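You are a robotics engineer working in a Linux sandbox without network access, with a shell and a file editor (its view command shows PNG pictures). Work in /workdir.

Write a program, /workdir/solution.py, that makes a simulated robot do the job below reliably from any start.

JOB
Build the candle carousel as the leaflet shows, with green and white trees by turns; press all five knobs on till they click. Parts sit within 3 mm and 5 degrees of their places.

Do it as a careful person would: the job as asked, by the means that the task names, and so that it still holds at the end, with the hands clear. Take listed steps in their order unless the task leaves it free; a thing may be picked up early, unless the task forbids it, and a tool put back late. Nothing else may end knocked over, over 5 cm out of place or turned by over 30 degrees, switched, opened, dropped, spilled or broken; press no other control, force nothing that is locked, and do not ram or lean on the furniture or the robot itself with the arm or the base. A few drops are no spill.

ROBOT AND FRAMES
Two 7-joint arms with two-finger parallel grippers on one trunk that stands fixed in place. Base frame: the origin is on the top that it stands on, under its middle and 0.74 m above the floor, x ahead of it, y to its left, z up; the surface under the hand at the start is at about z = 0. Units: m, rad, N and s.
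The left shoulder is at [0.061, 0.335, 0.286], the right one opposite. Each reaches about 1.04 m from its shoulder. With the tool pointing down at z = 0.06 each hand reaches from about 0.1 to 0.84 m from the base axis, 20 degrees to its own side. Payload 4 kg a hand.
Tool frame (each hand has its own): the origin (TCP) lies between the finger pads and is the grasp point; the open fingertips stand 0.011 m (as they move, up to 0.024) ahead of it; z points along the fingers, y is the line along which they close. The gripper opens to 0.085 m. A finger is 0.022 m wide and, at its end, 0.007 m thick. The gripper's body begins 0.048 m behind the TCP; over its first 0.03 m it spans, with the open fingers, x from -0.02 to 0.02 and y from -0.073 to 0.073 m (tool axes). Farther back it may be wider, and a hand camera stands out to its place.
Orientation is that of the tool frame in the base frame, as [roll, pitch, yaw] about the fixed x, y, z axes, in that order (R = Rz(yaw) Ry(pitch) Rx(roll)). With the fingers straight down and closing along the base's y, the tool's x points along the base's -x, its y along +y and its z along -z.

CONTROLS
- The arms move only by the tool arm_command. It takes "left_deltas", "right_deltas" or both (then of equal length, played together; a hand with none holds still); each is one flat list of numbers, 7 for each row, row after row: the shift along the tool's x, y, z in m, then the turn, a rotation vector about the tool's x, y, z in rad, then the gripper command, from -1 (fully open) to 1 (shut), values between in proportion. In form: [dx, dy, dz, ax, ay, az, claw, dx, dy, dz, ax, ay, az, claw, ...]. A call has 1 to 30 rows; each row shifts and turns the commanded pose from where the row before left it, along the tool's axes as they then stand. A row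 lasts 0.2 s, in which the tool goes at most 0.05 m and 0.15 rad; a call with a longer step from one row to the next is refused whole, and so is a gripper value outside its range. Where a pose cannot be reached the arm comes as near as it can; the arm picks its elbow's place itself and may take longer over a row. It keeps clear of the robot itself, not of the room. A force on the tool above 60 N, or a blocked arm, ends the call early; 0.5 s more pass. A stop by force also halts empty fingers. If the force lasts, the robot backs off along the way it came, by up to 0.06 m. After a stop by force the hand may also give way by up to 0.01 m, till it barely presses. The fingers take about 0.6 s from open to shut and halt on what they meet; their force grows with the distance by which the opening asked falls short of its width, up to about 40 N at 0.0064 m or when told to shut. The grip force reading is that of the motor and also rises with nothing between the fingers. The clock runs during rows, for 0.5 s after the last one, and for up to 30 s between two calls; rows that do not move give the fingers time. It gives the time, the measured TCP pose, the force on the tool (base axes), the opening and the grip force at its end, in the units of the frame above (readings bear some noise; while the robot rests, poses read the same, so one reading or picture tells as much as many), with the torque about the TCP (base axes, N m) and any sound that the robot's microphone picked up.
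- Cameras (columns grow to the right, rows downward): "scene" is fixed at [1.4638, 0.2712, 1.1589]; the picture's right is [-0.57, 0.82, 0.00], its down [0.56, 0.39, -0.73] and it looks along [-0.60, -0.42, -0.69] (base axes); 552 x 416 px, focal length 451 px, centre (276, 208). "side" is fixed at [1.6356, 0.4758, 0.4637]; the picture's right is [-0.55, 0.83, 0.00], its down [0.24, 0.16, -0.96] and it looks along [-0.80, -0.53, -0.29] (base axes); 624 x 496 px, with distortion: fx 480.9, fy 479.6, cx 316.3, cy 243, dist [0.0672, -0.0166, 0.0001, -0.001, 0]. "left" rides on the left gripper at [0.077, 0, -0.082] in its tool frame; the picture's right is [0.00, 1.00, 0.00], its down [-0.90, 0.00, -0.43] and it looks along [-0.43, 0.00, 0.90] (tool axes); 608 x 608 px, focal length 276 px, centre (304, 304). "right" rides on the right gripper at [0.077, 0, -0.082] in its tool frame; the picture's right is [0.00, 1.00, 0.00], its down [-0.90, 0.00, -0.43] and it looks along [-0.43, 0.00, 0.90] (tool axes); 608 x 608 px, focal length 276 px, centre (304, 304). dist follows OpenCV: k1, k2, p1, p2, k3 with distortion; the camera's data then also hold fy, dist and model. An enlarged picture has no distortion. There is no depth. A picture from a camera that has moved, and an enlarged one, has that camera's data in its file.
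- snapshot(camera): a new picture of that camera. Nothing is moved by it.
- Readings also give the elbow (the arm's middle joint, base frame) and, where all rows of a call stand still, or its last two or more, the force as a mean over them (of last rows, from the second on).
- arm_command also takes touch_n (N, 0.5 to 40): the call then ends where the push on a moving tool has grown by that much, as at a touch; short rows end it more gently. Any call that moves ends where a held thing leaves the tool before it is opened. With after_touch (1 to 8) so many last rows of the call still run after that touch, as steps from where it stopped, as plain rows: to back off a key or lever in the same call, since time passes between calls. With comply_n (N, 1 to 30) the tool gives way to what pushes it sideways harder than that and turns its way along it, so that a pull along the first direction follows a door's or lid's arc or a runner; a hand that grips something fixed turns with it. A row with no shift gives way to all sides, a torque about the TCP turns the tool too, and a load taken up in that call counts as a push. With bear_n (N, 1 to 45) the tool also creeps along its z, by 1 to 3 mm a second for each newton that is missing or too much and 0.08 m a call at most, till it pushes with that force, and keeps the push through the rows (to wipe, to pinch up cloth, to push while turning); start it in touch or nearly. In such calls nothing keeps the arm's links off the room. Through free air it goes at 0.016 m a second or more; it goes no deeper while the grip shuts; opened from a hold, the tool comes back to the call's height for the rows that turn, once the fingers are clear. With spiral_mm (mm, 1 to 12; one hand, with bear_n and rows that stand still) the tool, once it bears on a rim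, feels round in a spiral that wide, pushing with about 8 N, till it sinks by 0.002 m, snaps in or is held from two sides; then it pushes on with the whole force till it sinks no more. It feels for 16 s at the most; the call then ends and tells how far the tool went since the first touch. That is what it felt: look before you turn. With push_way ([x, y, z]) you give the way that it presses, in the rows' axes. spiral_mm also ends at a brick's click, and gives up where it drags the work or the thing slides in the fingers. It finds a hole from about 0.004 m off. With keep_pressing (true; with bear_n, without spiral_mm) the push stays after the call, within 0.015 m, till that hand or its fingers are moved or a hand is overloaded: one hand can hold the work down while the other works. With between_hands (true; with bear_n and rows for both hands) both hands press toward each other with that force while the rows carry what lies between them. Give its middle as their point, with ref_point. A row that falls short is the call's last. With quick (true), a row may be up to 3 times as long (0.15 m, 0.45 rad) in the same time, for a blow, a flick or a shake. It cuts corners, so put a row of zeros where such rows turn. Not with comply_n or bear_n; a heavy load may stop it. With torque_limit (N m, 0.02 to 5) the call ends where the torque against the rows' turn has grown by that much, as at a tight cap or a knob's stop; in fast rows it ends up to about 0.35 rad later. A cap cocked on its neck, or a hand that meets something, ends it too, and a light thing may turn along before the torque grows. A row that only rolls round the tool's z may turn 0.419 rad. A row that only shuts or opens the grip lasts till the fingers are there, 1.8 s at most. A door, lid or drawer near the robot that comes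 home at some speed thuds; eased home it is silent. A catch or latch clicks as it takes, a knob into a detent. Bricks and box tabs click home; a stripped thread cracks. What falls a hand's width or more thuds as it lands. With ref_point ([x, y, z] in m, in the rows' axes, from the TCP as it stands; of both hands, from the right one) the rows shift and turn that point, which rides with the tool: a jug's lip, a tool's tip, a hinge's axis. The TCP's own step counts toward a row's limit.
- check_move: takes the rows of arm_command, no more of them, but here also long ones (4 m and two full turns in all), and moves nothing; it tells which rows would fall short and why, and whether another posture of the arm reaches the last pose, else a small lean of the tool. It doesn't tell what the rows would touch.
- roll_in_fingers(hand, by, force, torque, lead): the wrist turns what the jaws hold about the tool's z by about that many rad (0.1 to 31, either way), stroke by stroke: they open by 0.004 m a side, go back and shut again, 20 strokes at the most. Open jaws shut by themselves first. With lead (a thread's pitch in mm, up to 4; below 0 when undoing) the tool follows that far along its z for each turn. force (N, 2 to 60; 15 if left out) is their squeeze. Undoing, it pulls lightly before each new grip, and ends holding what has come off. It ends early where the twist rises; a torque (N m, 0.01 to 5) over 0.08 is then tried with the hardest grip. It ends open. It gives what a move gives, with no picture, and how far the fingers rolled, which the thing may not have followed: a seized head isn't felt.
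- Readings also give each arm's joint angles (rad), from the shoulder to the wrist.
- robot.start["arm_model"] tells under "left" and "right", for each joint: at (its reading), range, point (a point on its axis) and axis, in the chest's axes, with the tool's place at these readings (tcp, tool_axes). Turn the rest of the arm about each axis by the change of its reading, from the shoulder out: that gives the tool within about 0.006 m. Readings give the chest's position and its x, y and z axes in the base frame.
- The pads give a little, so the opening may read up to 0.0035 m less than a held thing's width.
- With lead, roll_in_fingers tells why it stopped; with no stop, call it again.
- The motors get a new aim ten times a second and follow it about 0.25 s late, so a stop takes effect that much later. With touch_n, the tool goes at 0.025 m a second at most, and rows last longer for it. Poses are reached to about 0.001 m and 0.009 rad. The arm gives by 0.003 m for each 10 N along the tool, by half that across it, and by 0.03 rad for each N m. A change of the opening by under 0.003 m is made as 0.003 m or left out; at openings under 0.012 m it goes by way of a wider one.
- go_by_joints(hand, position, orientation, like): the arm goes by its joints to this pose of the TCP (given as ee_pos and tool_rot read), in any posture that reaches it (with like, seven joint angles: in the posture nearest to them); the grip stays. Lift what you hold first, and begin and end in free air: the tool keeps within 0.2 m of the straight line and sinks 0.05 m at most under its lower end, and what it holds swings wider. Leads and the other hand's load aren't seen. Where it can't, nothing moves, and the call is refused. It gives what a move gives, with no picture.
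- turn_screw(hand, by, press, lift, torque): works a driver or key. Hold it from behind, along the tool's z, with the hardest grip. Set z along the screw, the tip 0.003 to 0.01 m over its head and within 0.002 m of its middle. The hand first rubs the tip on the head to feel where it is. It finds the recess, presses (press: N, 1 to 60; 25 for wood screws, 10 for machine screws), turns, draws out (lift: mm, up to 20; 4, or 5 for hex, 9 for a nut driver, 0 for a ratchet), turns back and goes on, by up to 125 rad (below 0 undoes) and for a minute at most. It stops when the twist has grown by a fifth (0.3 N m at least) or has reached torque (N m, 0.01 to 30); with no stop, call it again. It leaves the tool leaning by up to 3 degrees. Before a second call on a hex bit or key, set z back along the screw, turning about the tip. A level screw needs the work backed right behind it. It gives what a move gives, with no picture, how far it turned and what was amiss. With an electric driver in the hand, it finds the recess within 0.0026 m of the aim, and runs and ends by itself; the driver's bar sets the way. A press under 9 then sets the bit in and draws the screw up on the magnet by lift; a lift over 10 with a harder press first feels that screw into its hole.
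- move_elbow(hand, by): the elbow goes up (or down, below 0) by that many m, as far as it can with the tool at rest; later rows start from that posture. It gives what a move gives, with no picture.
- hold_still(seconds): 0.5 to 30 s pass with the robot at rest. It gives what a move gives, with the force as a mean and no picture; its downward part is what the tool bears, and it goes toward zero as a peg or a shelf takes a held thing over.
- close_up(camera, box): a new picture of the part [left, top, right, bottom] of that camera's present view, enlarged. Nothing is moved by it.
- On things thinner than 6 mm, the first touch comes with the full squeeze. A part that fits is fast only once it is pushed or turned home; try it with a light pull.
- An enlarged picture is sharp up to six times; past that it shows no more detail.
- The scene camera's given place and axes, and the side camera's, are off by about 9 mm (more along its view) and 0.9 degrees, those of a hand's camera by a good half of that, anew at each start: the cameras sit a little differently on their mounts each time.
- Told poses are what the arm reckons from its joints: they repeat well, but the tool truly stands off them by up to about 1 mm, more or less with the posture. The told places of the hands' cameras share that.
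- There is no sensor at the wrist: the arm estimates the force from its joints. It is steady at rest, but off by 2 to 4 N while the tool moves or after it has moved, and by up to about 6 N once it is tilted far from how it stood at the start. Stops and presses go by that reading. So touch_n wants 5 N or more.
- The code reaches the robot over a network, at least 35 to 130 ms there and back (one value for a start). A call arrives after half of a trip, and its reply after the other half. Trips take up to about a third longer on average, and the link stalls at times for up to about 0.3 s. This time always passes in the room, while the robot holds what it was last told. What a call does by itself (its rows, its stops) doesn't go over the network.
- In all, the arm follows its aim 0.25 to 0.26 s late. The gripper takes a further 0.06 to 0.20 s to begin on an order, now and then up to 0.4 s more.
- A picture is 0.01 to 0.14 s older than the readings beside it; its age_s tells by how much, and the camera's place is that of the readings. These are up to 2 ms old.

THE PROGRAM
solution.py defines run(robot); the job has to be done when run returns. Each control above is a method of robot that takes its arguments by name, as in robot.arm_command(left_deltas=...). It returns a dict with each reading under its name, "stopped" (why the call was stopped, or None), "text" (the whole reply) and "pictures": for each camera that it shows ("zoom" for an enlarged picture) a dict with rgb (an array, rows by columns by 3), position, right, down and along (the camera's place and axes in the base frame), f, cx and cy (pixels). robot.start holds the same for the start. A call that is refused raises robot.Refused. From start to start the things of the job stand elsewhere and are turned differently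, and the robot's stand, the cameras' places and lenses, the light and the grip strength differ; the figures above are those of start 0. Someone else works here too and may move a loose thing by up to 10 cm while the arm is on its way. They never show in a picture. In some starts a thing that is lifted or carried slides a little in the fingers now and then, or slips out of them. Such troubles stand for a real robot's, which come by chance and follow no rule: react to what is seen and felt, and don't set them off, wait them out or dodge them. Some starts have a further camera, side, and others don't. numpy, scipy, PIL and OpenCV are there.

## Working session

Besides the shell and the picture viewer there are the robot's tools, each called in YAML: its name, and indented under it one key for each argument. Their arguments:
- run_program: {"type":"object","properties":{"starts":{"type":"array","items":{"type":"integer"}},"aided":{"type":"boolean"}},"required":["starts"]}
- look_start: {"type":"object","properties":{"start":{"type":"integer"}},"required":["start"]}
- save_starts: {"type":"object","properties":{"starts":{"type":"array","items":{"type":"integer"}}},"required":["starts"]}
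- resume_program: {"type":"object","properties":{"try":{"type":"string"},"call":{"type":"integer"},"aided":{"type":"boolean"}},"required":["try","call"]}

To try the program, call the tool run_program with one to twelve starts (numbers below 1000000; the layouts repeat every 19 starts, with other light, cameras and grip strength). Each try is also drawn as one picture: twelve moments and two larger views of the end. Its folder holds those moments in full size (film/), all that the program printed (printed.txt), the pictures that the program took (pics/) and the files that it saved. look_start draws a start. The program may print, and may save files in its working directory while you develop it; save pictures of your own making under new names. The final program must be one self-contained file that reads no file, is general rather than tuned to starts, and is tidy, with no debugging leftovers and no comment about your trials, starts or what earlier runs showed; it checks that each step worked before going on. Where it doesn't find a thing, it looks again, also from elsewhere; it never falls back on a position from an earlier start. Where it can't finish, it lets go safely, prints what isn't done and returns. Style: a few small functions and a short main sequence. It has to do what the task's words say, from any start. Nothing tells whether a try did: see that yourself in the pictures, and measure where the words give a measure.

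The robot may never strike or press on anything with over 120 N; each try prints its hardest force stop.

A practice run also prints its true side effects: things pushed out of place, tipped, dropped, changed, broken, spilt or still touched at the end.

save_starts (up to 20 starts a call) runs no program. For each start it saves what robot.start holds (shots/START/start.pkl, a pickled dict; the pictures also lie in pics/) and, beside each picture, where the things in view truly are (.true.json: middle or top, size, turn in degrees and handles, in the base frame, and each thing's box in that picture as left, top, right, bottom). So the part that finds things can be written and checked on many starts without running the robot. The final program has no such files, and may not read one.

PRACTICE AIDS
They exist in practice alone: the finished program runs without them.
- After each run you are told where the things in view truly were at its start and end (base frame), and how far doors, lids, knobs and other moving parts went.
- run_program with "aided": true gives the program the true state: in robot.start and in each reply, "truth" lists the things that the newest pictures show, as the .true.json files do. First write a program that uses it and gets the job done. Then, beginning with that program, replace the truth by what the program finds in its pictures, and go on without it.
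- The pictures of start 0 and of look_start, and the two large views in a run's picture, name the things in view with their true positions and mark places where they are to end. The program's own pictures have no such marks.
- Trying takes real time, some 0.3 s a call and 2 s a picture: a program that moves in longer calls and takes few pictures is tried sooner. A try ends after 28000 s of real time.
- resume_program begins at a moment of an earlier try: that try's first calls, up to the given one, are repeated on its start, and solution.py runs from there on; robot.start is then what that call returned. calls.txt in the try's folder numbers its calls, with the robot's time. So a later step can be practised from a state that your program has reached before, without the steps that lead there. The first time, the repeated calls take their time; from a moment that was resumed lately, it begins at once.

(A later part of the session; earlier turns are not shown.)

```bash
cd /workdir && ls && cat mk.sh && cat src/a_geom.py src/b_parts.py
```

```text
__pycache__
clean.py
dev
mk.sh
mont.py
pics
runs
shots
solution.py
src
start0
#!/bin/bash
cd /workdir; cat src/[a-z]_*.py > clean.py; if [ "$1" = final ]; then cp clean.py solution.py; else cat clean.py dev/debug.py $1 > solution.py; fi; python3 -m py_compile solution.py; wc -l clean.py
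"""Builds the candle carousel. Lengths are in mm, angles in rad, poses are 4 x 4 matrices."""
import functools
import itertools

import cv2
import numpy as np
from numpy.linalg import inv, norm
from scipy.optimize import least_squares
from scipy.spatial.transform import Rotation

UP = np.array([0.0, 0.0, 1.0])
QUARTER = np.pi / 2


class Trouble(Exception):
    """A step did not work out."""


# ---------------------------------------------------------------- geometry

def pose(place=(0, 0, 0), turn=np.eye(3)):
    matrix = np.zeros(np.broadcast_shapes(np.shape(place)[:-1], turn.shape[:-2]) + (4, 4))
    matrix[..., :3, :3], matrix[..., :3, 3], matrix[..., 3, 3] = turn, place, 1
    return matrix


def twist(x):
    return pose(x[:3], Rotation.from_rotvec(x[3:]).as_matrix())


def untwist(matrix):
    return np.r_[matrix[:3, 3], Rotation.from_matrix(matrix[:3, :3]).as_rotvec()]


def spun(angle, place=(0, 0, 0)):
    return twist([*place, 0, 0, angle])


def raised(matrix, height):
    return pose(np.multiply.outer(height, UP)) @ matrix


def put(matrix, points):
    return points @ matrix[..., :3, :3].swapaxes(-1, -2) + matrix[..., None, :3, 3]


def unit(vectors):
    return vectors / np.maximum(norm(vectors, axis=-1, keepdims=True), 1e-9)


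def polar(radius, angle, height=0.0):
    return np.stack(np.broadcast_arrays(radius * np.cos(angle), radius * np.sin(angle), height), -1)


def wrapped(angle, period=2 * np.pi):
    return (angle + period / 2) % period - period / 2


def line(a, b, step):
    return np.linspace(a, b, int(np.ceil(norm(np.subtract(b, a)) / step)) + 1)


def circle(radius, step):
    return np.linspace(0, 2 * np.pi, int(2 * np.pi * radius / step) + 6, endpoint=False)


def grid(*axes):
    return np.stack(np.meshgrid(*axes, indexing="ij"), -1).reshape(-1, len(axes)).astype(float)


def plate(half, height):
    return np.array([(x * half, y * half, height) for x, y in ((1, 1), (-1, 1), (-1, -1), (1, -1))])


def box(*spans):
    corners = grid(*spans)
    return [corners[list(side)] for side in
            ((0, 1, 3, 2), (4, 5, 7, 6), (0, 1, 5, 4), (2, 3, 7, 6), (0, 2, 6, 4), (1, 3, 7, 5))]


class Lathe:
    """A turned body: a closed, counter-clockwise (radius, height) profile about an upright axis."""

    def __init__(self, *profile, at=(0, 0, 0)):
        foot = min(height for _, height in profile)
        self.profile, self.at = np.array(profile, float) - (0, foot), at + foot * UP
        self.sides = np.roll(self.profile, -1, 0) - self.profile
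        self.normals = unit(self.sides[:, ::-1] * (1, -1))
        section = np.zeros((self.profile.max(0)[::-1] * 10 + 4).astype(int), np.uint8)
        cv2.fillPoly(section, [np.round(self.profile * 10).astype(np.int32)], 1)
        self.section = cv2.erode(section, np.ones((3, 3))) > 0

    def cloud(self, step):
        rings = np.vstack([line(a, a + side, step) for a, side in zip(self.profile, self.sides)
                           if a[0] or side[0]])
        return self.at + np.vstack([polar(r, circle(r, step), z) for r, z in rings])

    def edges(self, eye, step):
        """Yields points and tangents of the creases and silhouettes that face the eye."""
        eye = eye - self.at
        distance, bearing = max(norm(eye[:2]), 1e-6), np.arctan2(eye[1], eye[0])
        for (r, z), side, before, after in zip(self.profile, self.sides, np.roll(self.normals, 1, 0),
                                               self.normals):
            if r == 0:
                continue
            angle = circle(r, step)
            facing = [n[0] * (distance * np.cos(angle - bearing) - r) + n[1] * (eye[2] - z) > 0
                      for n in (before, after)]
            convex, sharp = before[0] * after[1] > before[1] * after[0], before @ after < 0.8
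            angle = angle[(facing[0] != facing[1]) & convex | facing[0] & facing[1] & sharp]
            yield self.at + polar(r, angle, z), polar(1, angle + QUARTER)
            if side[1] > 0:
                flank = line((r, z), (r, z) + side, step)[1:-1]
                cosine = (flank @ after - after[1] * eye[2]) / (after[0] * distance)
                flank, spread = flank[abs(cosine) < 1], np.arccos(cosine[abs(cosine) < 1])
                for angle in (bearing + spread, bearing - spread):
                    yield self.at + polar(flank[:, 0], angle, flank[:, 1]), polar(side[0], angle, side[1])

    def holds(self, points):
        points = (points - self.at) * 10 + (0, 0, 0.5)
        row = np.clip(points[..., 2].astype(int), -1, len(self.section) - 1)
        column = np.minimum(np.hypot(points[..., 0], points[..., 1]) + 0.5, self.section.shape[1] - 1)
        return self.section[row, column.astype(int)]


class Shape:
    """A rigid thing made of turned bodies and flat four-sided faces; its foot is at the origin."""

    def __init__(self, name, lathes=(), faces=(), colour=None, core=None, grip=None, period=0.0, lies=()):
        self.name, self.lathes, self.faces = name, lathes, faces
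        self.colour = colour  # colour class, shown by the points of core
        self.core = core
        self.grip = grip  # width, lowest place of the fingertips, zone of the axis for the pads
        self.period = period  # turn about the axis that leaves it looking the same; 0 if round
        self.lies = lies  # tilts at which it rests on its side
        points = self.cloud(3)
        self.middle = UP * points[:, 2].max() / 2
        self.size = norm(points - self.middle, axis=1).max()

    @functools.cache
    def cloud(self, step):
        clouds = [lathe.cloud(step) for lathe in self.lathes]
        for a, b, c, d in self.faces:
            near = line(a, b, step)
            clouds += [line(p, q, step) for p, q in zip(near, np.linspace(d, c, len(near)))]
        return np.vstack(clouds)

    def edges(self, eye, step):
        """Points and tangents of the edges that an eye at this place sees."""
        found = [edge for lathe in self.lathes for edge in lathe.edges(eye, step)]
        for face in self.faces:
            for a, b in zip(face, np.roll(face, -1, 0)):
                points = line(a, b, step)[1:-1]
                found.append((points, np.tile(b - a, (len(points), 1))))
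        points, tangents = (np.vstack(x) for x in zip(*found))
        rays = points[:, None] + unit(eye - points)[:, None] * np.geomspace(0.7, 150, 36)[:, None]
        shown = np.ones(len(points), bool)
        for lathe in self.lathes:
            shown &= ~lathe.holds(rays).any(1)
        return points[shown], unit(tangents[shown])


class Part:
    """A thing in the room. One with a host (another part or a hand) moves with it."""

    def __init__(self, shape, place, host=None):
        self.shape = shape
        self.attach(host, place)

    def attach(self, host, place):
        self.host = host
        self.pose = place

    @property
    def pose(self):
        return self.host.pose @ self.local if self.host else self.local

    @pose.setter
    def pose(self, place):
        self.local = inv(self.host.pose) @ place if self.host else place

    @property
    def middle(self):
        return put(self.pose, self.shape.middle)[0]

    def cloud(self, step):
        return put(self.pose, self.shape.cloud(step))


# ---------------------------------------------------------------- the kit

def tube(inner, outer, low, high, at=(0, 0, 0)):
    return Lathe((inner, low), (outer, low), (outer, high), (inner, high), at=at)


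def solid(*outline, at=(0, 0, 0)):
    return Lathe((0, outline[0][1]), *outline, (0, outline[-1][1]), at=at)


def ring(radius, height):
    return polar(radius, np.arange(16) * np.pi / 8, height)


def around(radius, first=0.0, height=0.0):
    return polar(radius, first + QUARTER * np.arange(4), height)


def tray(name, half):
    outer, inner = plate(half, 12), plate(half - 6, 12)
    rim = [np.array([outer[k - 1], outer[k], inner[k], inner[k - 1]]) for k in range(4)]
    core = np.vstack([line(inner[k - 1], inner[k], 40) for k in range(4)])
    return Shape(name, [], [plate(half - 6, 6), *rim], "grey", core, period=QUARTER)


def leaflet():
    sheet = np.array([(0, -210, 4), (0, 210, 4), (-148, 210, 261), (-148, -210, 261)])
    stand = np.array([sheet[3], sheet[2], (-200, 210, 0), (-200, -210, 0)])
    core = np.vstack([line(sheet[k] + (-6, 0, 10), sheet[3 - k] * (0.6, 0.9, 0.6), 30) for k in (0, 1)])
    return Shape("leaflet", [], [sheet, stand], "white", core, period=2 * np.pi)


def tree(colour):
    body = solid((12, 0), (12, 13.3), (7, 25.3), (9.85, 25.3), (4.5, 37.4), (7, 37.4), (0.7, 53))
    return Shape(colour + " tree", [body], [], colour, np.vstack([ring(8, 8), ring(4, 28)]),
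                 grip=(24, 3, 0, 13), lies=(100,))


def fan():
    blade = np.array([(13, -3.7, -1.7), (70, -12.3, -5.7), (70, 12.3, 5.7), (13, 3.7, 1.7)]) + 7 * UP
    blades = [put(spun(k * np.pi / 4), blade) for k in range(8)]
    return Shape("fan", [tube(3, 13, 0, 24)], blades, "red", ring(9, 24), grip=(26, 14, 13, 24),
                 period=np.pi / 4)


RINGS, SOCKETS, PEGS = around(78, 0, 15), around(63, QUARTER / 2, 15), around(33, 0, 6.5)
BASE = Shape("base",
             [solid((100, 0), (100, 15), (14, 15), (14, 19), (2.9, 19), (2.9, 31), (1.5, 34))]
             + [tube(20.5, 22.2, 0, 8, at) for at in RINGS] + [tube(6.3, 8.8, 0, 13, at) for at in SOCKETS],
             [], "wood", ring(40, 15), period=QUARTER)
TURNTABLE = Shape("turntable",
                  [solid((50, 0), (50, 6.5), (9, 6.5), (9, 18), (7, 24), (7, 70), (4.45, 75), (4.45, 122.4),
                         (2.45, 122.4), (2.45, 153.5), (1.5, 156))]
                  + [solid((2.95, 0), (2.95, 6.5), (1.9, 8.5), at=at) for at in PEGS],
                  [], "wood", ring(42, 6.5), grip=(9, 100, 100, 122), period=QUARTER)
GREEN_TREE, WHITE_TREE = tree("green"), tree("white")
PILLAR = Shape("pillar",
               [solid((4, 0), (5, 1), (5, 10.5), (7.5, 10.5), (7.5, 18), (5.75, 21.3), (7.5, 24.3), (7.5, 80),
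                      (5.75, 83), (7.5, 86), (7.5, 96), (3.8, 96), (3.8, 108), (2, 111))],
               [], "wood", np.vstack([ring(4, z) for z in (30, 55, 90)]), grip=(15, 62, 62, 96), lies=(90,))
CANDLE = Shape("candle",
               [Lathe((0, 0), (17.6, 0), (19, 1), (19, 17), (18.3, 17), (18.3, 15.3), (0, 15.3))],
               [], "red", ring(14, 15.3), grip=(38, 9.5, 1, 17))
ROOF = Shape("roof",
             [tube(5.66, 13, 6, 20)] + [solid((5, 5.99), (5, 6), at=at) for at in around(63, QUARTER / 2)],
             [plate(57, 6)], "red", ring(9.5, 20), grip=(26, 8, 6, 20), period=QUARTER)
KNOB = Shape("knob", [solid((9, 0), (9, 10), (8.5, 14), (7.5, 16.2), (6, 18), (3, 20), (0.5, 20.5))],
             [], "red", np.vstack([ring(6, 5), ring(5, 14)]), grip=(18, 2, 0, 11), lies=(90,))
FAN = fan()
TOP_KNOB = Shape("top knob", [solid((9, 0), (9, 10), (5, 16.3), (0.8, 31.2))],
                 [], "wood", np.vstack([ring(6, 5), ring(2, 18)]), grip=(18, 2, 0, 10), lies=(90, 111))
SMALL_TRAY, LARGE_TRAY, LEAFLET = tray("small tray", 134), tray("large tray", 145), leaflet()


def fingertip(opening):
    """How far the fingertips stand ahead of the grasp point."""
    return min(24.0, np.sqrt(57.1 ** 2 - (opening / 2 - 5) ** 2) - 32)


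@functools.cache
def hand(opening):
    """The hand with its cameras and wrist, in the tool frame."""
    tip, gap = fingertip(opening), opening / 2
    faces = (box((-19, 19), np.array((-1, 1)) * max(gap + 33, 66), (-101, tip - 66))
             + box((-55, -30), (-18, 18), (-120, -82)) + box((30, 64), (-12, 12), (-125, -97))
             + box((64, 103), (-20, 20), (-120, -73)) + box((0, 81), (-47, 47), (-160, -137)))
    for side in (-1, 1):
        faces += (box((-11, 11), (side * gap, side * (gap + 7)), (tip - 38, tip))
                  + box((-8, 8), (side * (gap + 7), side * (gap + 14.5)), (tip - 45, tip - 5))
                  + box((-15, 15), (side * (gap + 2), side * (gap + 33)), (tip - 66, tip - 40))
                  + box((-15, 15), (side * (gap + 33), side * max(gap + 33, 54)), (tip - 66, tip - 52)))
    wrist = solid((50, -360), (50, -250), (39, -200), (39, -101))
    return Shape("hand", [wrist], faces)
```

```bash
cd /workdir && cat src/c_vision.py src/d_plan.py
```

```text
# ---------------------------------------------------------------- seeing

class View:
    """A picture, where it was taken from, and the things that may hide others in it."""

    def __init__(self, picture, camera, screens=()):
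        self.camera, self.eye = camera, camera[:3, 3]
        self.screens = {part: part.cloud(2) for part in screens if part.shape.colour != "grey"}
        self.f, self.centre = picture["f"], np.array([picture["cx"], picture["cy"]]) - 0.5
        lab = cv2.cvtColor(np.asarray(picture["rgb"], np.float32) / 255, cv2.COLOR_RGB2Lab)
        self.lab = cv2.GaussianBlur(lab, (0, 0), 0.8)
        self.limit, self.cell = np.array(lab.shape[1::-1]) - 1, 0.012 * self.f

    def pixels(self, points):
        local = (points - self.eye) @ self.camera[:3, :3]
        return self.f * local[..., :2] / np.maximum(local[..., 2:], 1) + self.centre

    def scale(self, point):
        return self.f / norm(point - self.eye)

    def read(self, image, pixels, *layer):
        x, y = np.moveaxis(np.clip(pixels + 0.5, 0, self.limit).astype(int), -1, 0)
        return image[(*layer, y, x)]

    def colours(self):
        light, a, b = cv2.split(cv2.GaussianBlur(self.lab, (0, 0), 1.2))
        chroma, hue = np.hypot(a, b), np.degrees(np.arctan2(b, a))
        return {"red": (a > 14) & (hue < 48), "green": (a < -7) & (hue > 115),
                "wood": (chroma > 13) & (hue > 52) & (hue < 105),
                "white": (chroma < 24) & (b > 2) & (light > 35), "grey": (chroma < 11) & (light > 14)}

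    def edge_maps(self):
        """Edge strength from 0 to 1, for eight directions of the edge's normal."""
        dx, dy = (cv2.Sobel(self.lab, -1, i, 1 - i, scale=1 / 8) for i in (1, 0))
        slopes = np.array([norm(dx * np.cos(a) + dy * np.sin(a), axis=2) for a in np.arange(8) * np.pi / 8])
        slopes = np.maximum(slopes - np.roll(slopes, 4, 0), 0).astype(np.float32)
        return slopes / (slopes + 1.5)

    def cells(self, points):
        index = (np.clip(self.pixels(points), -self.cell, self.limit + self.cell) / self.cell + 1).astype(int)
        return index[:, 1], index[:, 0]

    @functools.lru_cache(8)
    def depths(self, without):
        """A coarse map of how near the known things come, leaving one out."""
        depth = np.full((self.limit[::-1] / self.cell + 3).astype(int), 1e4, np.float32)
        for other, cloud in self.screens.items():
            if other is not without:
                np.minimum.at(depth, self.cells(cloud), norm(cloud - self.eye, axis=1))
        return cv2.erode(depth, np.ones((3, 3)))

    def unhidden(self, points, part):
        pixels = self.pixels(points)
        depth = self.depths(part if part in self.screens else None)[self.cells(points)]
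        return ((pixels > 4) & (pixels < self.limit - 4)).all(1) & (depth > norm(points - self.eye, axis=1) - 8)

    def outline(self, part, spacing):
        """The part's visible edges, about spacing pixels apart: points and normals in the picture."""
        step = spacing / self.scale(part.middle)
        points, tangents = part.shape.edges(put(inv(part.pose), self.eye)[0], step)
        points, tangents = put(part.pose, points), tangents @ part.pose[:3, :3].T
        shown = self.unhidden(points, part)
        along = unit(self.pixels(points + 0.1 * tangents) - self.pixels(points))
        return points[shown], along[shown, ::-1] * (1, -1)

    def nearest_edges(self, pixels, normals, spread):
        """For each pixel: how far along its normal the likeliest edge lies, and how clear that is."""
        steps = np.arange(-3 * spread - 3, 3 * spread + 3.1, 0.5)
        spots = (pixels[:, None] + normals[:, None] * steps[:, None]).astype(np.float32)
        sideways = (normals[:, None, ::-1] * (1, -1)).astype(np.float32)
        across = sum(cv2.remap(self.lab, spots + k * sideways, None, cv2.INTER_LINEAR,
                               borderMode=cv2.BORDER_REPLICATE) for k in range(-2, 3))
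        slope = norm(across[:, 4:] - across[:, :-4], axis=2) / 10
        before, here, after, steps = slope[:, :-2], slope[:, 1:-1], slope[:, 2:], steps[3:-3]
        peaks = (here >= before) & (here >= after)
        offsets = steps + peaks * 0.25 * (before - after) / np.minimum(before - 2 * here + after, -1e-6)
        clarity = peaks * (here / (here + 2)) ** 2 * np.exp(-0.5 * (offsets / spread) ** 2)
        best = np.arange(len(pixels)), clarity.argmax(1)
        return offsets[best], clarity[best]

    def sweep(self, part, shifts, slack):
        """How well the part's edges match at each of these shifts, give or take slack."""
        points, normals = self.outline(part, 8)
        if len(points) < 8:
            return np.zeros(len(shifts))
        keep = slice(None, None, len(points) // 120 + 1)
        layers = np.round(np.arctan2(normals[keep, 1], normals[keep, 0]) * 8 / np.pi).astype(int) % 8
        maps = self.widened(int(np.ceil(slack * self.scale(part.middle))))
        return self.read(maps, self.pixels(points[keep] + shifts[:, None]), layers).mean(1)

    @functools.lru_cache(4)
    def widened(self, pixels):
        return np.array([cv2.blur(cv2.dilate(layer, np.ones((2 * pixels + 1,) * 2)), (pixels | 1,) * 2)
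                         for layer in self.edge_maps])

    def tint(self, part, shifts=np.zeros((1, 3))):
        """The share of the part's core that shows its colour, at each of these shifts."""
        core = put(part.pose, part.shape.core) + shifts[:, None]
        return self.read(self.colours[part.shape.colour], self.pixels(core)).mean(1)


def fit(views, part, sigma, frame=None):
    """Moves the part's edges onto those in the views. Sigma is how far it may shift and turn in frame.

    Returns how well it then matches (0 to 1) and how firmly each way of moving is fixed."""
    frame = pose(part.middle) if frame is None else frame
    sigma, start, x = np.array(sigma), inv(frame) @ part.pose, np.zeros(6)
    for spreads in ((5, 3, 2), (2, 1.4, 1)):
        outlines = [(view, put(inv(part.pose), points), normals) for view in views
                    for points, normals in [view.outline(part, 4)] if len(points) > 12]
        if not outlines:
            return 0.0, np.diag(sigma ** -2.0)
        for spread in spreads:
            slopes, offsets, clarity = [], [], []
            nudged = frame @ np.array([twist(x + d) for d in np.diag(sigma * 1e-3)]) @ start
            for view, points, normals in outlines:
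                pixels = view.pixels(put(part.pose, points))
                slopes.append(((view.pixels(put(nudged, points)) - pixels) * normals).sum(2).T * 1e3)
                for pile, values in zip((offsets, clarity), view.nearest_edges(pixels, normals, spread)):
                    pile.append(values)
            slopes, offsets, clarity = (np.concatenate(pile) for pile in (slopes, offsets, clarity))
            change = np.zeros(6)
            for _ in range(6):
                weights = 0.3 * clarity / (spread ** 2 + 3 * (offsets - slopes @ change) ** 2)
                firmness = slopes.T @ (slopes * weights[:, None]) + np.eye(6)
                change = np.linalg.solve(firmness, slopes.T @ (weights * offsets) - x / sigma)
            x += change * sigma
            part.pose = frame @ twist(x) @ start
    return clarity.mean(), firmness / np.outer(sigma, sigma)


def locate(view, part, reach, sigma, frame=None):
    """Looks for the part within reach of where it is thought to be, along the frame's x and y, and fits it."""
    frame = pose(part.middle) if frame is None else frame
    step = max(reach / 12, 0.7)
    shifts = grid(*[np.arange(-reach, reach + 0.1, step)] * 2) @ frame[:3, :2].T
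    scores = view.sweep(part, shifts, step / 2) * (1 - 0.1 * (norm(shifts, axis=1) / reach) ** 2)
    part.pose = pose(shifts[scores.argmax()]) @ part.pose
    return fit([view], part, sigma, pose(shifts[scores.argmax()]) @ frame)[0]


def looseness(part):
    """How far a part that rests on something level may be off from where it is thought to be."""
    tilt = 0.002 if part.pose[2, 2] > 0.99 else 0.05
    return 3, 3, 0.5, tilt, tilt, 0.1


def resting_poses(shape, tilt, step):
    """Poses of a shape that rests at the origin with this tilt, turned all round."""
    rest = twist([0, 0, 0, 0, np.radians(tilt), 0])
    rest = pose(-put(rest, shape.middle)[0] * (1, 1, 0) - put(rest, shape.cloud(2))[:, 2].min() * UP) @ rest
    period = 2 * np.pi if tilt else shape.period
    count = max(int(np.ceil(period / min(3 * step / shape.size, 0.27))), 1)
    return [spun(period * k / count) @ rest for k in range(count)]


def search(view, shape, tilts, spots, step):
    """The best match for the shape standing or lying on one of the spots, and how good it is."""
    guesses = []
    for rest in (rest for tilt in tilts for rest in resting_poses(shape, tilt, step)):
        likely = spots[view.tint(Part(shape, rest), spots) > 0.7]
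        _, patch = np.unique(likely[:, :2] // (30 + 1.5 * shape.size), axis=0, return_inverse=True)
        for members in (likely[patch == k] for k in np.unique(patch)):
            middle = members.mean(0)
            scores = view.sweep(Part(shape, pose(middle) @ rest), members - middle, step / 2)
            guesses.append((scores.max(), pose(members[scores.argmax()]) @ rest))
    best = 0.0, None
    for _, place in sorted(guesses, key=lambda guess: -guess[0])[:6]:
        part = Part(shape, place)
        match = fit([view], part, looseness(part))[0] * view.tint(part)[0]
        best = max(best, (match, part), key=lambda pair: pair[0])
    return best


# ---------------------------------------------------------------- planning

SPINS = np.array([spun(k * np.pi / 12) for k in range(24)])
PLAY = 10  # the fingers open this much wider than the part
UPPER_ARM, FOREARM, WRIST = 420.8, 314.3, 309.5


def tool_pose(state):
    """State: place, bearing of the camera's side, roll, and tilt that lifts the camera. 0 points down."""
    state = np.asarray(state, float)
    turn = Rotation.from_euler("ZXY", state[..., 3:].reshape(-1, 3) * (1, 1, -1)).as_matrix() * (1, -1, -1)
    return pose(state[..., :3], turn.reshape(state.shape[:-1] + (3, 3)))


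def state_of(tool):
    return np.r_[tool[:3, 3], Rotation.from_matrix(tool[:3, :3] * (1, -1, -1)).as_euler("ZXY") * (1, 1, -1)]


class Relief:
    """How high things stand on the table, seen from above, in cells of a millimetre."""
    DEPTH, WIDTH = 1100, 1600

    def __init__(self, parts):
        heights = np.zeros((self.DEPTH, self.WIDTH), np.float32)
        for part in parts:
            cloud = part.cloud(2)
            np.maximum.at(heights.ravel(), self.cells(cloud), cloud[:, 2])
        self.widened = functools.cache(lambda margin: cv2.dilate(
            heights, cv2.getStructuringElement(cv2.MORPH_ELLIPSE, (2 * margin + 1,) * 2)))

    def cells(self, points):
        row, column = (points[..., 0] + 0.5).astype(int), (points[..., 1] + self.WIDTH / 2 + 0.5).astype(int)
        return np.clip(row * self.WIDTH + column, 0, self.DEPTH * self.WIDTH - 1)

    def lifts(self, points, *margins):
        """For each margin: how far each set of points must rise to be level with all that is so near."""
        cells = self.cells(points)
        return np.array([(self.widened(margin).take(cells) - points[..., 2]).max(-1) for margin in margins])


def strain(shoulder, tools):
    """How hard these poses are on an arm with its elbow up: 0 is easy, from 4 on it is out of reach."""
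    axis = tools[..., :3, 2]
    wrist = tools[..., :3, 3] - WRIST * axis - shoulder
    span, side = norm(wrist, axis=-1, keepdims=True), unit(np.cross(UP, wrist))
    bend = np.arccos(np.clip((span ** 2 + FOREARM ** 2 - UPPER_ARM ** 2) / (2 * span * FOREARM), -1, 1))
    forearm = np.cos(bend) * wrist / span + np.sin(bend) * np.cross(side, wrist / span)
    hinge = unit(np.cross(forearm, axis))
    swivel, pitch, roll = (np.arccos(np.clip((a * b).sum(-1), -1, 1))
                           for a, b in ((side, hinge), (forearm, axis), (hinge, -tools[..., :3, 1])))
    excess = [(span[..., 0] - 670) / 28, (380 - span[..., 0]) / 40, (swivel - 1.6) / 0.3,
              (pitch - 1.65) / 0.15, (0.7 - pitch) / 0.2, (roll - 1.8) / 0.48]
    return np.maximum(np.max(excess, 0), 0) ** 2


def awkwardness(shoulder, relief, own, tools, shape):
    """What it costs to bring the hand straight down to each pose, around a part with relief own."""
    cost = strain(shoulder, tools) + 30 * np.maximum(abs(tools[:, 2, 1]) - 0.05, 0)
    cost[cost > 4] = np.inf
    for step in (20, 7):
        tried = np.isfinite(cost)
        points = put(tools[tried], hand(shape.grip[0] + PLAY).cloud(step))
        lifts = np.vstack([own.lifts(points, 2, 12), relief.lifts(points, 3, 5, 8, 12)])
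        cost[tried] += np.where(lifts[[0, 2]].max(0) > -0.9, np.inf, 0)
    above = raised(tools[tried], lifts.max(0) + 15)
    cost[tried] += (2, 0.7) @ (lifts[3:5] > -0.9) + 0.5 * strain(shoulder, above)
    return cost


@functools.cache
def grasps(shape):
    """Tool poses in the part's frame with its axis across the pads, and the cost of each."""
    width, lowest, *zone = shape.grip
    tilt, back, low = grid(np.radians(np.arange(-90, 91, 5)), (-8, -5, -2, 1, 4, 8, 11),
                           lowest + np.array([-4, 0, 3, 12])).T
    side = np.where(tilt < 0, -1, 1)
    corner = tool_pose(np.c_[-side * back, 0 * low, low, 0 * low, 0 * low, tilt])
    tools = corner @ pose(np.c_[11 * side, 0 * low, 0 * low - fingertip(width)])
    x, _, z = np.moveaxis(put(inv(tools), np.outer(np.arange(*zone, 0.5) + 0.25, UP)), -1, 0)
    held = (abs(x) < 10.5) & (abs(fingertip(width) - 19 - z) < 18.5)
    contact = held.sum(1) / 2 + 1e-9
    cost = 12 / contact + abs(tilt) * 2.5 + (held * abs(x)).sum(1) / contact / 10
    return [(cost[k], tools[k]) for k in np.argsort(cost) if contact[k] > 3.9]


def plan_transfer(shoulder, relief, part, goal, bound=20.0):
    """The best way, if it costs less than bound, to move the part to the goal: cost and grasp pose."""
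    here, there, best = Relief([part]), Relief([Part(part.shape, goal)]), None
    turns = np.subtract.outer(np.arange(24), np.arange(24)) * np.pi / 12
    alike = abs(wrapped(turns, part.shape.period or np.pi / 12)) < 0.01
    for cost, grasp in grasps(part.shape):
        if cost >= bound:
            break
        total = cost + awkwardness(shoulder, relief, here, part.pose @ SPINS @ grasp, part.shape)
        if total.min() < bound:
            leave = awkwardness(shoulder, relief, there, goal @ SPINS @ grasp, part.shape)
            total += np.where(alike, leave, np.inf).min(1)
        if total.min() < bound:
            bound, best = total.min(), part.pose @ SPINS[total.argmin()] @ grasp
    return bound, best


def plan_landing(shoulder, relief, part, goal):
    """The best of the goal's like turns for a part that is held: cost and that pose of the part."""
    goals = goal @ SPINS[::round(part.shape.period * 12 / np.pi) or 1]
    cost = awkwardness(shoulder, relief, Relief([Part(part.shape, goal)]), goals @ inv(part.local), part.shape)
    return cost.min(), goals[cost.argmin()]


def plan_route(shoulder, relief, body, start, end):
    """Tool states from above start to above end that keep the body's points low but clear of things."""
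    start, end = state_of(start), state_of(end)
    short, best = wrapped(end[3] - start[3]), (np.inf, None)
    for swing, detour in itertools.product((short, short - np.sign(short) * 2 * np.pi),
                                           grid((0, -70, 70, -140), (0, -70, 70))):
        end[3] = start[3] + swing
        count = int(max((norm(end[:2] - start[:2]) + 1.5 * norm(detour)) / 15, norm(end[3:] - start[3:]) / 0.12))
        share = np.linspace(0, 1, count + 2)
        states = start + np.outer(share, end - start)
        states[:, :2] += np.outer(np.sin(np.pi * share), detour)
        need = np.maximum(states[:, 2] + relief.lifts(put(tool_pose(states), body), 12)[0] + 12,
                          min(start[2], end[2]))
        need[[0, -1]] = np.maximum(need[[0, -1]], (start[2], end[2]))
        need = np.maximum.reduce([need, np.r_[need[1:], 0], np.r_[0, need[:-1]]])
        states[:, 2] = np.minimum(np.maximum.accumulate(need), np.maximum.accumulate(need[::-1])[::-1])
        worst = strain(shoulder, tool_pose(states)).max()
        cost = 5 * count + 3 * states[:, 2].max() + 20 * worst + 500 * max(worst - 4, 0)
        if cost < best[0]:
            best = cost, states
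    return tool_pose(best[1])
```

```bash
cd /workdir && cat src/e_arm.py src/f_bench.py dev/debug.py dev/t.py
```

```text
# ---------------------------------------------------------------- one arm

def camera_pose(picture):
    axes = np.column_stack([picture["right"], picture["down"], picture["along"]])
    return pose(np.multiply(picture["position"], 1000), Rotation.from_matrix(axes).as_matrix())


class Arm:
    """Moves one hand, keeps its latest readings and takes pictures with its camera."""

    def __init__(self, robot, name):
        self.robot, self.name, self.side = robot, name, 1 if name == "left" else -1
        self.read(robot.start)
        self.aim, self.claw, self.load = self.pose, -1.0, None
        self.hand = Part(hand(85), self.pose, self)
        self.lens = robot.start["pictures"][name]
        self.mount = inv(self.pose) @ camera_pose(self.lens)
        self.shoulder = 1000 * np.add(robot.start["chest position"], robot.start["arm_model"][name]["point"][1])

    def read(self, reply):
        self.pose = pose(np.multiply(reply[self.name + "_ee_pos"], 1000),
                         Rotation.from_euler("xyz", reply[self.name + "_tool_rot"]).as_matrix())
        self.opening = 1000 * reply[self.name + "_gripper_width"]
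        self.force = np.array(reply[self.name + "_force"])
        return reply

    def bearing(self, point):
        return np.arctan2(point[1] - self.shoulder[1], point[0] - self.shoulder[0])

    def send(self, moves, **options):
        """Plays these steps of the tool; tells whether they all ran."""
        rows = [float(value) for move in moves for value in (*move[:3] / 1000, *move[3:], self.claw)]
        self.reply = self.read(self.robot.arm_command(**{self.name + "_deltas": rows}, **options))
        for move in moves:
            self.aim = self.aim @ twist(move)
        if self.reply["stopped"] or norm(self.aim[:3, 3] - self.pose[:3, 3]) > 12:
            self.aim = self.pose
            return False
        return True

    def move(self, *poses, step=25.0, pause=3, **options):
        """Goes straight from pose to pose and rests for some rows; tells whether it got there."""
        moves, here = [], self.aim
        for there in poses:
            way = untwist(inv(here) @ there)
            count = int(max(norm(way[:3]) / step, norm(way[3:]) / 0.13) + 1)
            between = [twist(way * k / count) for k in range(count + 1)]
            moves += [untwist(inv(a) @ b) for a, b in itertools.pairwise(between)]
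            here = there
        moves += [np.zeros(6)] * pause
        return all(self.send(moves[k:k + 30], **options) for k in range(0, len(moves), 30))

    def grip(self, opening):
        self.claw = float(np.clip(1 - opening / 42.5, -1, 1))
        self.send([np.zeros(6)])
        self.hand.shape = hand(round(self.opening))

    def unfold(self, tool):
        """Goes by the joints to a pose, in the posture with the elbow up."""
        like = [self.bearing(tool[:3, 3]), 0.5, 0, 1.4, 0, 1.2, 0]
        self.read(self.robot.go_by_joints(
            hand=self.name, position=(tool[:3, 3] / 1000).tolist(), like=[float(q) for q in like],
            orientation=Rotation.from_matrix(tool[:3, :3]).as_euler("xyz").tolist()))
        self.aim = self.pose

    def picture(self, point=None, radius=None):
        """A picture of all that the camera sees, or of what is within radius of a point."""
        if point is None:
            return self.robot.snapshot(camera=self.name)["pictures"][self.name]
        local = put(inv(self.pose @ self.mount), point)[0]
        size, depth = np.array(self.lens["rgb"].shape[1::-1]), max(local[2], 1)
        half = np.clip(self.lens["f"] * radius / depth, size.min() / 12, size.min() / 2)
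        middle = np.clip(self.lens["f"] * local[:2] / depth + (self.lens["cx"], self.lens["cy"]), half, size - half)
        corners = [int(value) for value in (*middle - half, *middle + half)]
        return self.robot.close_up(camera=self.name, box=corners)["pictures"]["zoom"]

    def viewpoint(self, point, distance, turn, tilt, slant=0.0):
        """A tool pose with the camera at a distance from the point, slant away from right above it."""
        bearing = self.bearing(point) + turn
        tool = tool_pose([0, 0, 0, bearing, 0, tilt])
        eye = point + distance * polar(np.sin(slant), bearing, np.cos(slant))
        return pose(eye - (tool @ self.mount)[:3, 3]) @ tool


# ---------------------------------------------------------------- the workplace

KIT = {LARGE_TRAY: {TURNTABLE: 1, ROOF: 1, FAN: 1, TOP_KNOB: 1},
       SMALL_TRAY: {CANDLE: 4, GREEN_TREE: 2, WHITE_TREE: 2, PILLAR: 4, KNOB: 4}}
GOOD_MATCH = 0.25


class Bench:
    """Both arms and what is known of the things on the table."""

    def __init__(self, robot):
        self.left, self.right = self.arms = Arm(robot, "left"), Arm(robot, "right")
        self.parts = []

    def all(self, shape):
        return [part for part in self.parts if part.shape is shape]

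    def relief(self, *without):
        return Relief(part for part in self.parts if part not in without and part.host not in self.arms)

    def view(self, arm, point=None, radius=None):
        picture = arm.picture(point, radius)
        return View(picture, arm.pose @ arm.mount, self.parts + [arm.hand])

    def travel(self, arm, tool):
        """Takes the hand and its load over everything to a pose."""
        for _ in range(4):
            body = np.vstack([put(part.local, part.shape.cloud(10)) for part in (arm.hand, arm.load) if part])
            route = plan_route(arm.shoulder, self.relief(), body, arm.aim, tool)
            if arm.move(route[0], pause=0) and arm.move(*route[1:], pause=0) and arm.move(tool):
                return
        raise Trouble(f"the {arm.name} hand cannot get where it should")

    def park(self, arm):
        place = arm.shoulder + (400, 110 * arm.side, 40)
        self.travel(arm, tool_pose([*place, arm.bearing(place), 0, 0]))

    def spots(self, centre, reach, step):
        """Places about the centre where something could rest."""
        spots = grid(*[np.arange(-reach, reach, step)] * 2, [0]) + centre * (1, 1, 0)
        relief = self.relief()
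        spots[:, 2] = relief.widened(1).take(relief.cells(spots))
        return spots[spots[:, 2] < 7]

    def find_furniture(self):
        """Finds the base, the trays and the leaflet."""
        for arm, x, y in ((self.right, 560, -220), (self.left, 560, 260), (self.right, 620, -60)):
            missing = [shape for shape in (SMALL_TRAY, LARGE_TRAY, BASE, LEAFLET) if not self.all(shape)]
            if missing:
                arm.move(arm.viewpoint(np.array([x, y, 0]), 440, -1.2 * arm.side, 0.35))
                view = self.view(arm)
            for shape in missing:
                match, part = search(view, shape, [0], self.spots(view.eye, 330, 5) * (1, 1, 0), 5)
                if match > GOOD_MATCH:
                    self.parts.append(part)

    def survey(self, arm, tray, turn=0.0):
        self.travel(arm, arm.viewpoint(tray.middle, 330, turn, 0.15))
        view = self.view(arm, tray.middle, 190)
        locate(view, tray, 12, looseness(tray))
        for shape, count in KIT[tray.shape].items():
            while len(self.all(shape)) < count:
                match, part = search(view, shape, (0, *shape.lies), self.spots(tray.middle, 140, 2), 2)
                if match < GOOD_MATCH:
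                    break
                self.parts.append(part)

    def calibrate(self, arm, base):
        """Finds how the hand's camera really sits, from views of the base."""
        sights = []
        for aside, distance, turn, tilt in ((0, 190, 0, 0), (0, 190, 1.3, 0), (0, 190, -1.3, 0),
                                            (80, 290, -0.6, 0.45), (-80, 290, 0.6, 0.45), (0, 230, 0, 0.6)):
            point = base.middle + polar(aside, arm.bearing(base.middle) + turn + QUARTER)
            self.travel(arm, arm.viewpoint(point, distance, turn, tilt, 0.45 - tilt))
            view, seen = self.view(arm, base.middle, 115), Part(BASE, base.pose)
            view.screens.pop(base)
            locate(view, seen, 18, (3, 3, 5, 0.01, 0.01, 0.03))
            match, firmness = fit([view], seen, (20, 20, 20, 0.1, 0.1, 0.1), seen.pose)
            if match > GOOD_MATCH:
                spread = inv(firmness) + np.diag(np.square([0.3, 0.3, 0.3, 0.0015, 0.0015, 0.0015]))
                sights.append((view.camera, seen.pose, np.linalg.cholesky(inv(spread)).T))
        if len(sights) < 4:
            raise Trouble(f"the {arm.name} camera does not see the base well enough")
        guess = pose(base.pose[:3, 3] * (1, 1, 0)) @ spun(np.arctan2(base.pose[1, 0], base.pose[0, 0]))

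        def misfit(x):
            errors = [weight @ untwist(inv(seen) @ camera @ inv(twist(x[:6])) @ inv(camera) @ guess @ twist(x[6:]))
                      for camera, seen, weight in sights]
            return np.concatenate(errors + [x / (6, 6, 6, 0.012, 0.012, 0.012, 20, 20, 0.5, 0.001, 0.001, 0.1)])

        x = least_squares(misfit, np.zeros(12), loss="soft_l1", f_scale=2).x
        arm.mount, base.pose = arm.mount @ twist(x[:6]), guess @ twist(x[6:] * (1, 1, 1, 0, 0, 1))


def run(robot):
    bench = Bench(robot)
    for arm in bench.arms:
        arm.move(raised(arm.aim, max(370 - arm.aim[2, 3], 0)))
    for arm in bench.arms:
        place = np.array([480, 300 * arm.side, 380])
        arm.unfold(tool_pose([*place, arm.bearing(place), 0, 0]))
    bench.find_furniture()
    base = bench.all(BASE)[0]
    for arm, tray in ((bench.right, SMALL_TRAY), (bench.left, LARGE_TRAY)):
        bench.survey(arm, bench.all(tray)[0])
        bench.park(arm)
    for arm, tray in ((bench.right, SMALL_TRAY), (bench.left, LARGE_TRAY)):
        bench.calibrate(arm, base)
        bench.parts = [p for p in bench.parts if p.shape not in KIT[tray]]
        bench.survey(arm, bench.all(tray)[0])
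        bench.park(arm)


# ======== development hooks (not part of the final file)
import pickle as _pk, time as _tm, traceback as _tb, sys as _sys
_log = open('log.txt', 'w'); _n = [0]; _t0 = _tm.time(); _last = {}
def note(*a): print(*a, file=_log, flush=True)
def _d(T): return '%s tilt %.1f dir %.0f yaw %.1f' % (T[:3, 3].round(1).tolist(), np.degrees(np.arccos(np.clip(T[2, 2], -1, 1))), np.degrees(np.arctan2(T[1, 2], T[0, 2])), np.degrees(np.arctan2(T[1, 0], T[0, 0])))
def _s(T): x = state_of(T); return '%s %s' % (x[:3].round(1).tolist(), np.degrees(x[3:]).round(1).tolist())
_view = Bench.view
def _v(self, arm, *a, **k):
    keep = {}; pic0 = arm.picture
    def pic(*a, **k): keep['p'] = pic0(*a, **k); return keep['p']
    arm.picture = pic
    try: v = _view(self, arm, *a, **k)
    finally: del arm.picture
    _n[0] += 1; v.tag = 'v%03d' % _n[0]; p = keep['p']
    cv2.imwrite(v.tag + '.jpg', p['rgb'][:, :, ::-1], [cv2.IMWRITE_JPEG_QUALITY, 97, cv2.IMWRITE_JPEG_SAMPLING_FACTOR, cv2.IMWRITE_JPEG_SAMPLING_FACTOR_444])
    v.info = dict(pic={k: x for k, x in p.items() if k != 'rgb'}, camera=v.camera, tool=arm.pose, opening=arm.opening, arm=arm.name, parts=[(q.shape.name, q.pose, q.host in self.arms) for q in self.parts], fits=[], truth=_last.get('truth'))
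    _pk.dump(v.info, open(v.tag + '.pkl', 'wb')); note(v.tag, arm.name, 'by', _sys._getframe(1).f_code.co_name, 'zoom %.1f' % (p['f'] / 275.8), 'real %.0f' % (_tm.time() - _t0))
    return v
Bench.view = _v
def _truth(part):
    best = None
    for t in _last.get('truth') or []:
        if part.shape.name.split()[-1] in t['name']:
            e = part.middle - np.array(t['centre']) * 1e3
            if best is None or norm(e) < norm(best[0]): best = e, t
    return '' if best is None else 'TRUE err %s tilt %s yaw %s' % (best[0].round(1).tolist(), best[1]['tilt'], best[1]['yaw'])
def _rec(view, part, before, m, what):
    view.info['fits'].append((part.shape.name, before, part.pose, m)); _pk.dump(view.info, open(view.tag + '.pkl', 'wb'))
    note('   ', what, view.tag, part.shape.name, 'm %.2f tint %.2f' % (m, view.tint(part)[0]), _d(part.pose), 'moved', (part.pose[:3, 3] - before[:3, 3]).round(1).tolist(), _truth(part))
_locate = locate
def locate(view, part, *a, **k):
    before = part.pose.copy(); m = _locate(view, part, *a, **k); _rec(view, part, before, m, 'locate'); return m
_search = search
def search(view, shape, *a, **k):
    t = _tm.time(); m, part = _search(view, shape, *a, **k)
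    if part: _rec(view, part, part.pose, m, 'search %.1fs' % (_tm.time() - t))
    else: note('    search', shape.name, 'nothing')
    return m, part
_read = Arm.read
def _r(self, reply):
    if reply.get('truth'): _last['truth'] = reply['truth']
    return _read(self, reply)
Arm.read = _r
_send = Arm.send
def _sd(self, moves, **o):
    aim = self.aim
    for m in moves: aim = aim @ twist(m)
    ok = _send(self, moves, **o); r = self.reply
    std = ('stopped', 'text', 't', 'pictures', 'truth', 'chest position', 'chest axes')
    extra = {k: v for k, v in r.items() if k not in std and not k.startswith(('left_', 'right_'))}
    note(' ', self.name[0], 't%.0f' % r['t'], len(moves), o or '', _s(self.pose), 'err', (self.pose[:3, 3] - aim[:3, 3]).round(1).tolist(), 'F', r[self.name + '_force'], 'w %.1f' % self.opening, 'q', np.round(r[self.name + '_joint angles'], 1).tolist(), r['stopped'] or '', extra or '', '' if ok else 'TEXT ' + repr(r['text'][:400]), 'by', _sys._getframe(3 if _sys._getframe(1).f_code.co_name == '<genexpr>' else 2).f_code.co_name)
    return ok
Arm.send = _sd
_cal = Bench.calibrate
def _c(self, arm, base):
    m = arm.mount; _cal(self, arm, base); note('CAL', arm.name, (untwist(inv(m) @ arm.mount) * [1, 1, 1, 1e3, 1e3, 1e3]).round(1).tolist(), _d(base.pose), _truth(base))
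Bench.calibrate = _c
_run = run
def run(robot):
    for name in ('snapshot', 'close_up'):
        def wrap(f):
            def g(**k):
                r = f(**k)
                if r.get('truth'): _last['truth'] = r['truth']
                return r
            return g
        try: setattr(robot, name, wrap(getattr(robot, name)))
        except Exception as e: note('nowrap', e)
    try: _run(robot)
    except Exception: note(_tb.format_exc()); print(_tb.format_exc()[-300:])
    note('real', _tm.time() - _t0)
import sys,pickle,glob,time,json
src=''.join(open(f).read() for f in sorted(glob.glob('/workdir/src/[a-z]_*.py')))
open('/workdir/dev/sol.py','w').write(src)
sys.path.insert(0,'/workdir/dev');sys.path.insert(0,'/workdir')
from sol import *
np.set_printoptions(precision=2,suppress=True,linewidth=200)
CAL=pickle.load(open('/workdir/dev/cal0.pkl','rb'))
for k in CAL: CAL[k]=CAL[k].copy();CAL[k][:3,3]*=1e3
def oldview(tag,arm=None,screens=(),hand_too=True):
    d=pickle.load(open('/workdir/'+tag+'.pkl','rb'));d['rgb']=cv2.imread('/workdir/'+tag+'.png')[:,:,::-1].copy()
    cam=pose(np.array(d['position'])*1e3,Rotation.from_matrix(np.column_stack([d['right'],d['down'],d['along']])).as_matrix())
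    if arm: cam=cam@CAL[arm]
    sc=list(screens)
    if 'p' in d and hand_too: sc.append(Part(hand(round(d.get('w',.085)*1e3)),pose(np.array(d['p'])*1e3,d['R'])))
    v=View(d,cam,sc);v.rgb=d['rgb'];v.d=d;return v
def draw(v,parts,k=1):
    im=cv2.resize(v.rgb,None,fx=k,fy=k,interpolation=cv2.INTER_CUBIC)
    for p in parts:
        P,n=v.outline(p,4)
        if len(P)==0: continue
        u=v.pixels(P);d,w=v.nearest_edges(u,n,1)
        for a,b in zip(u,w): cv2.circle(im,tuple(np.round(((a+.5)*k-.5)*16).astype(int)),12,(0,255,255) if b>0.1 else (255,0,255),-1,cv2.LINE_AA,4)
    return im
def show(ims,cols=3,scale=1,out='/workdir/pics/m.png'):
    ims=[cv2.resize(i,None,fx=scale,fy=scale,interpolation=cv2.INTER_AREA) if scale!=1 else i for i in ims]
    while len(ims)%cols: ims.append(np.zeros_like(ims[0]))
    cv2.imwrite(out,np.vstack([np.hstack(ims[i:i+cols]) for i in range(0,len(ims),cols)])[:,:,::-1])
def desc(T): 
    return '%s tilt %.1f dir %.0f yaw %.1f'%(T[:3,3].round(2),np.degrees(np.arccos(np.clip(T[2,2],-1,1))),np.degrees(np.arctan2(T[1,2],T[0,2])),np.degrees(np.arctan2(T[1,0],T[0,0])))
```

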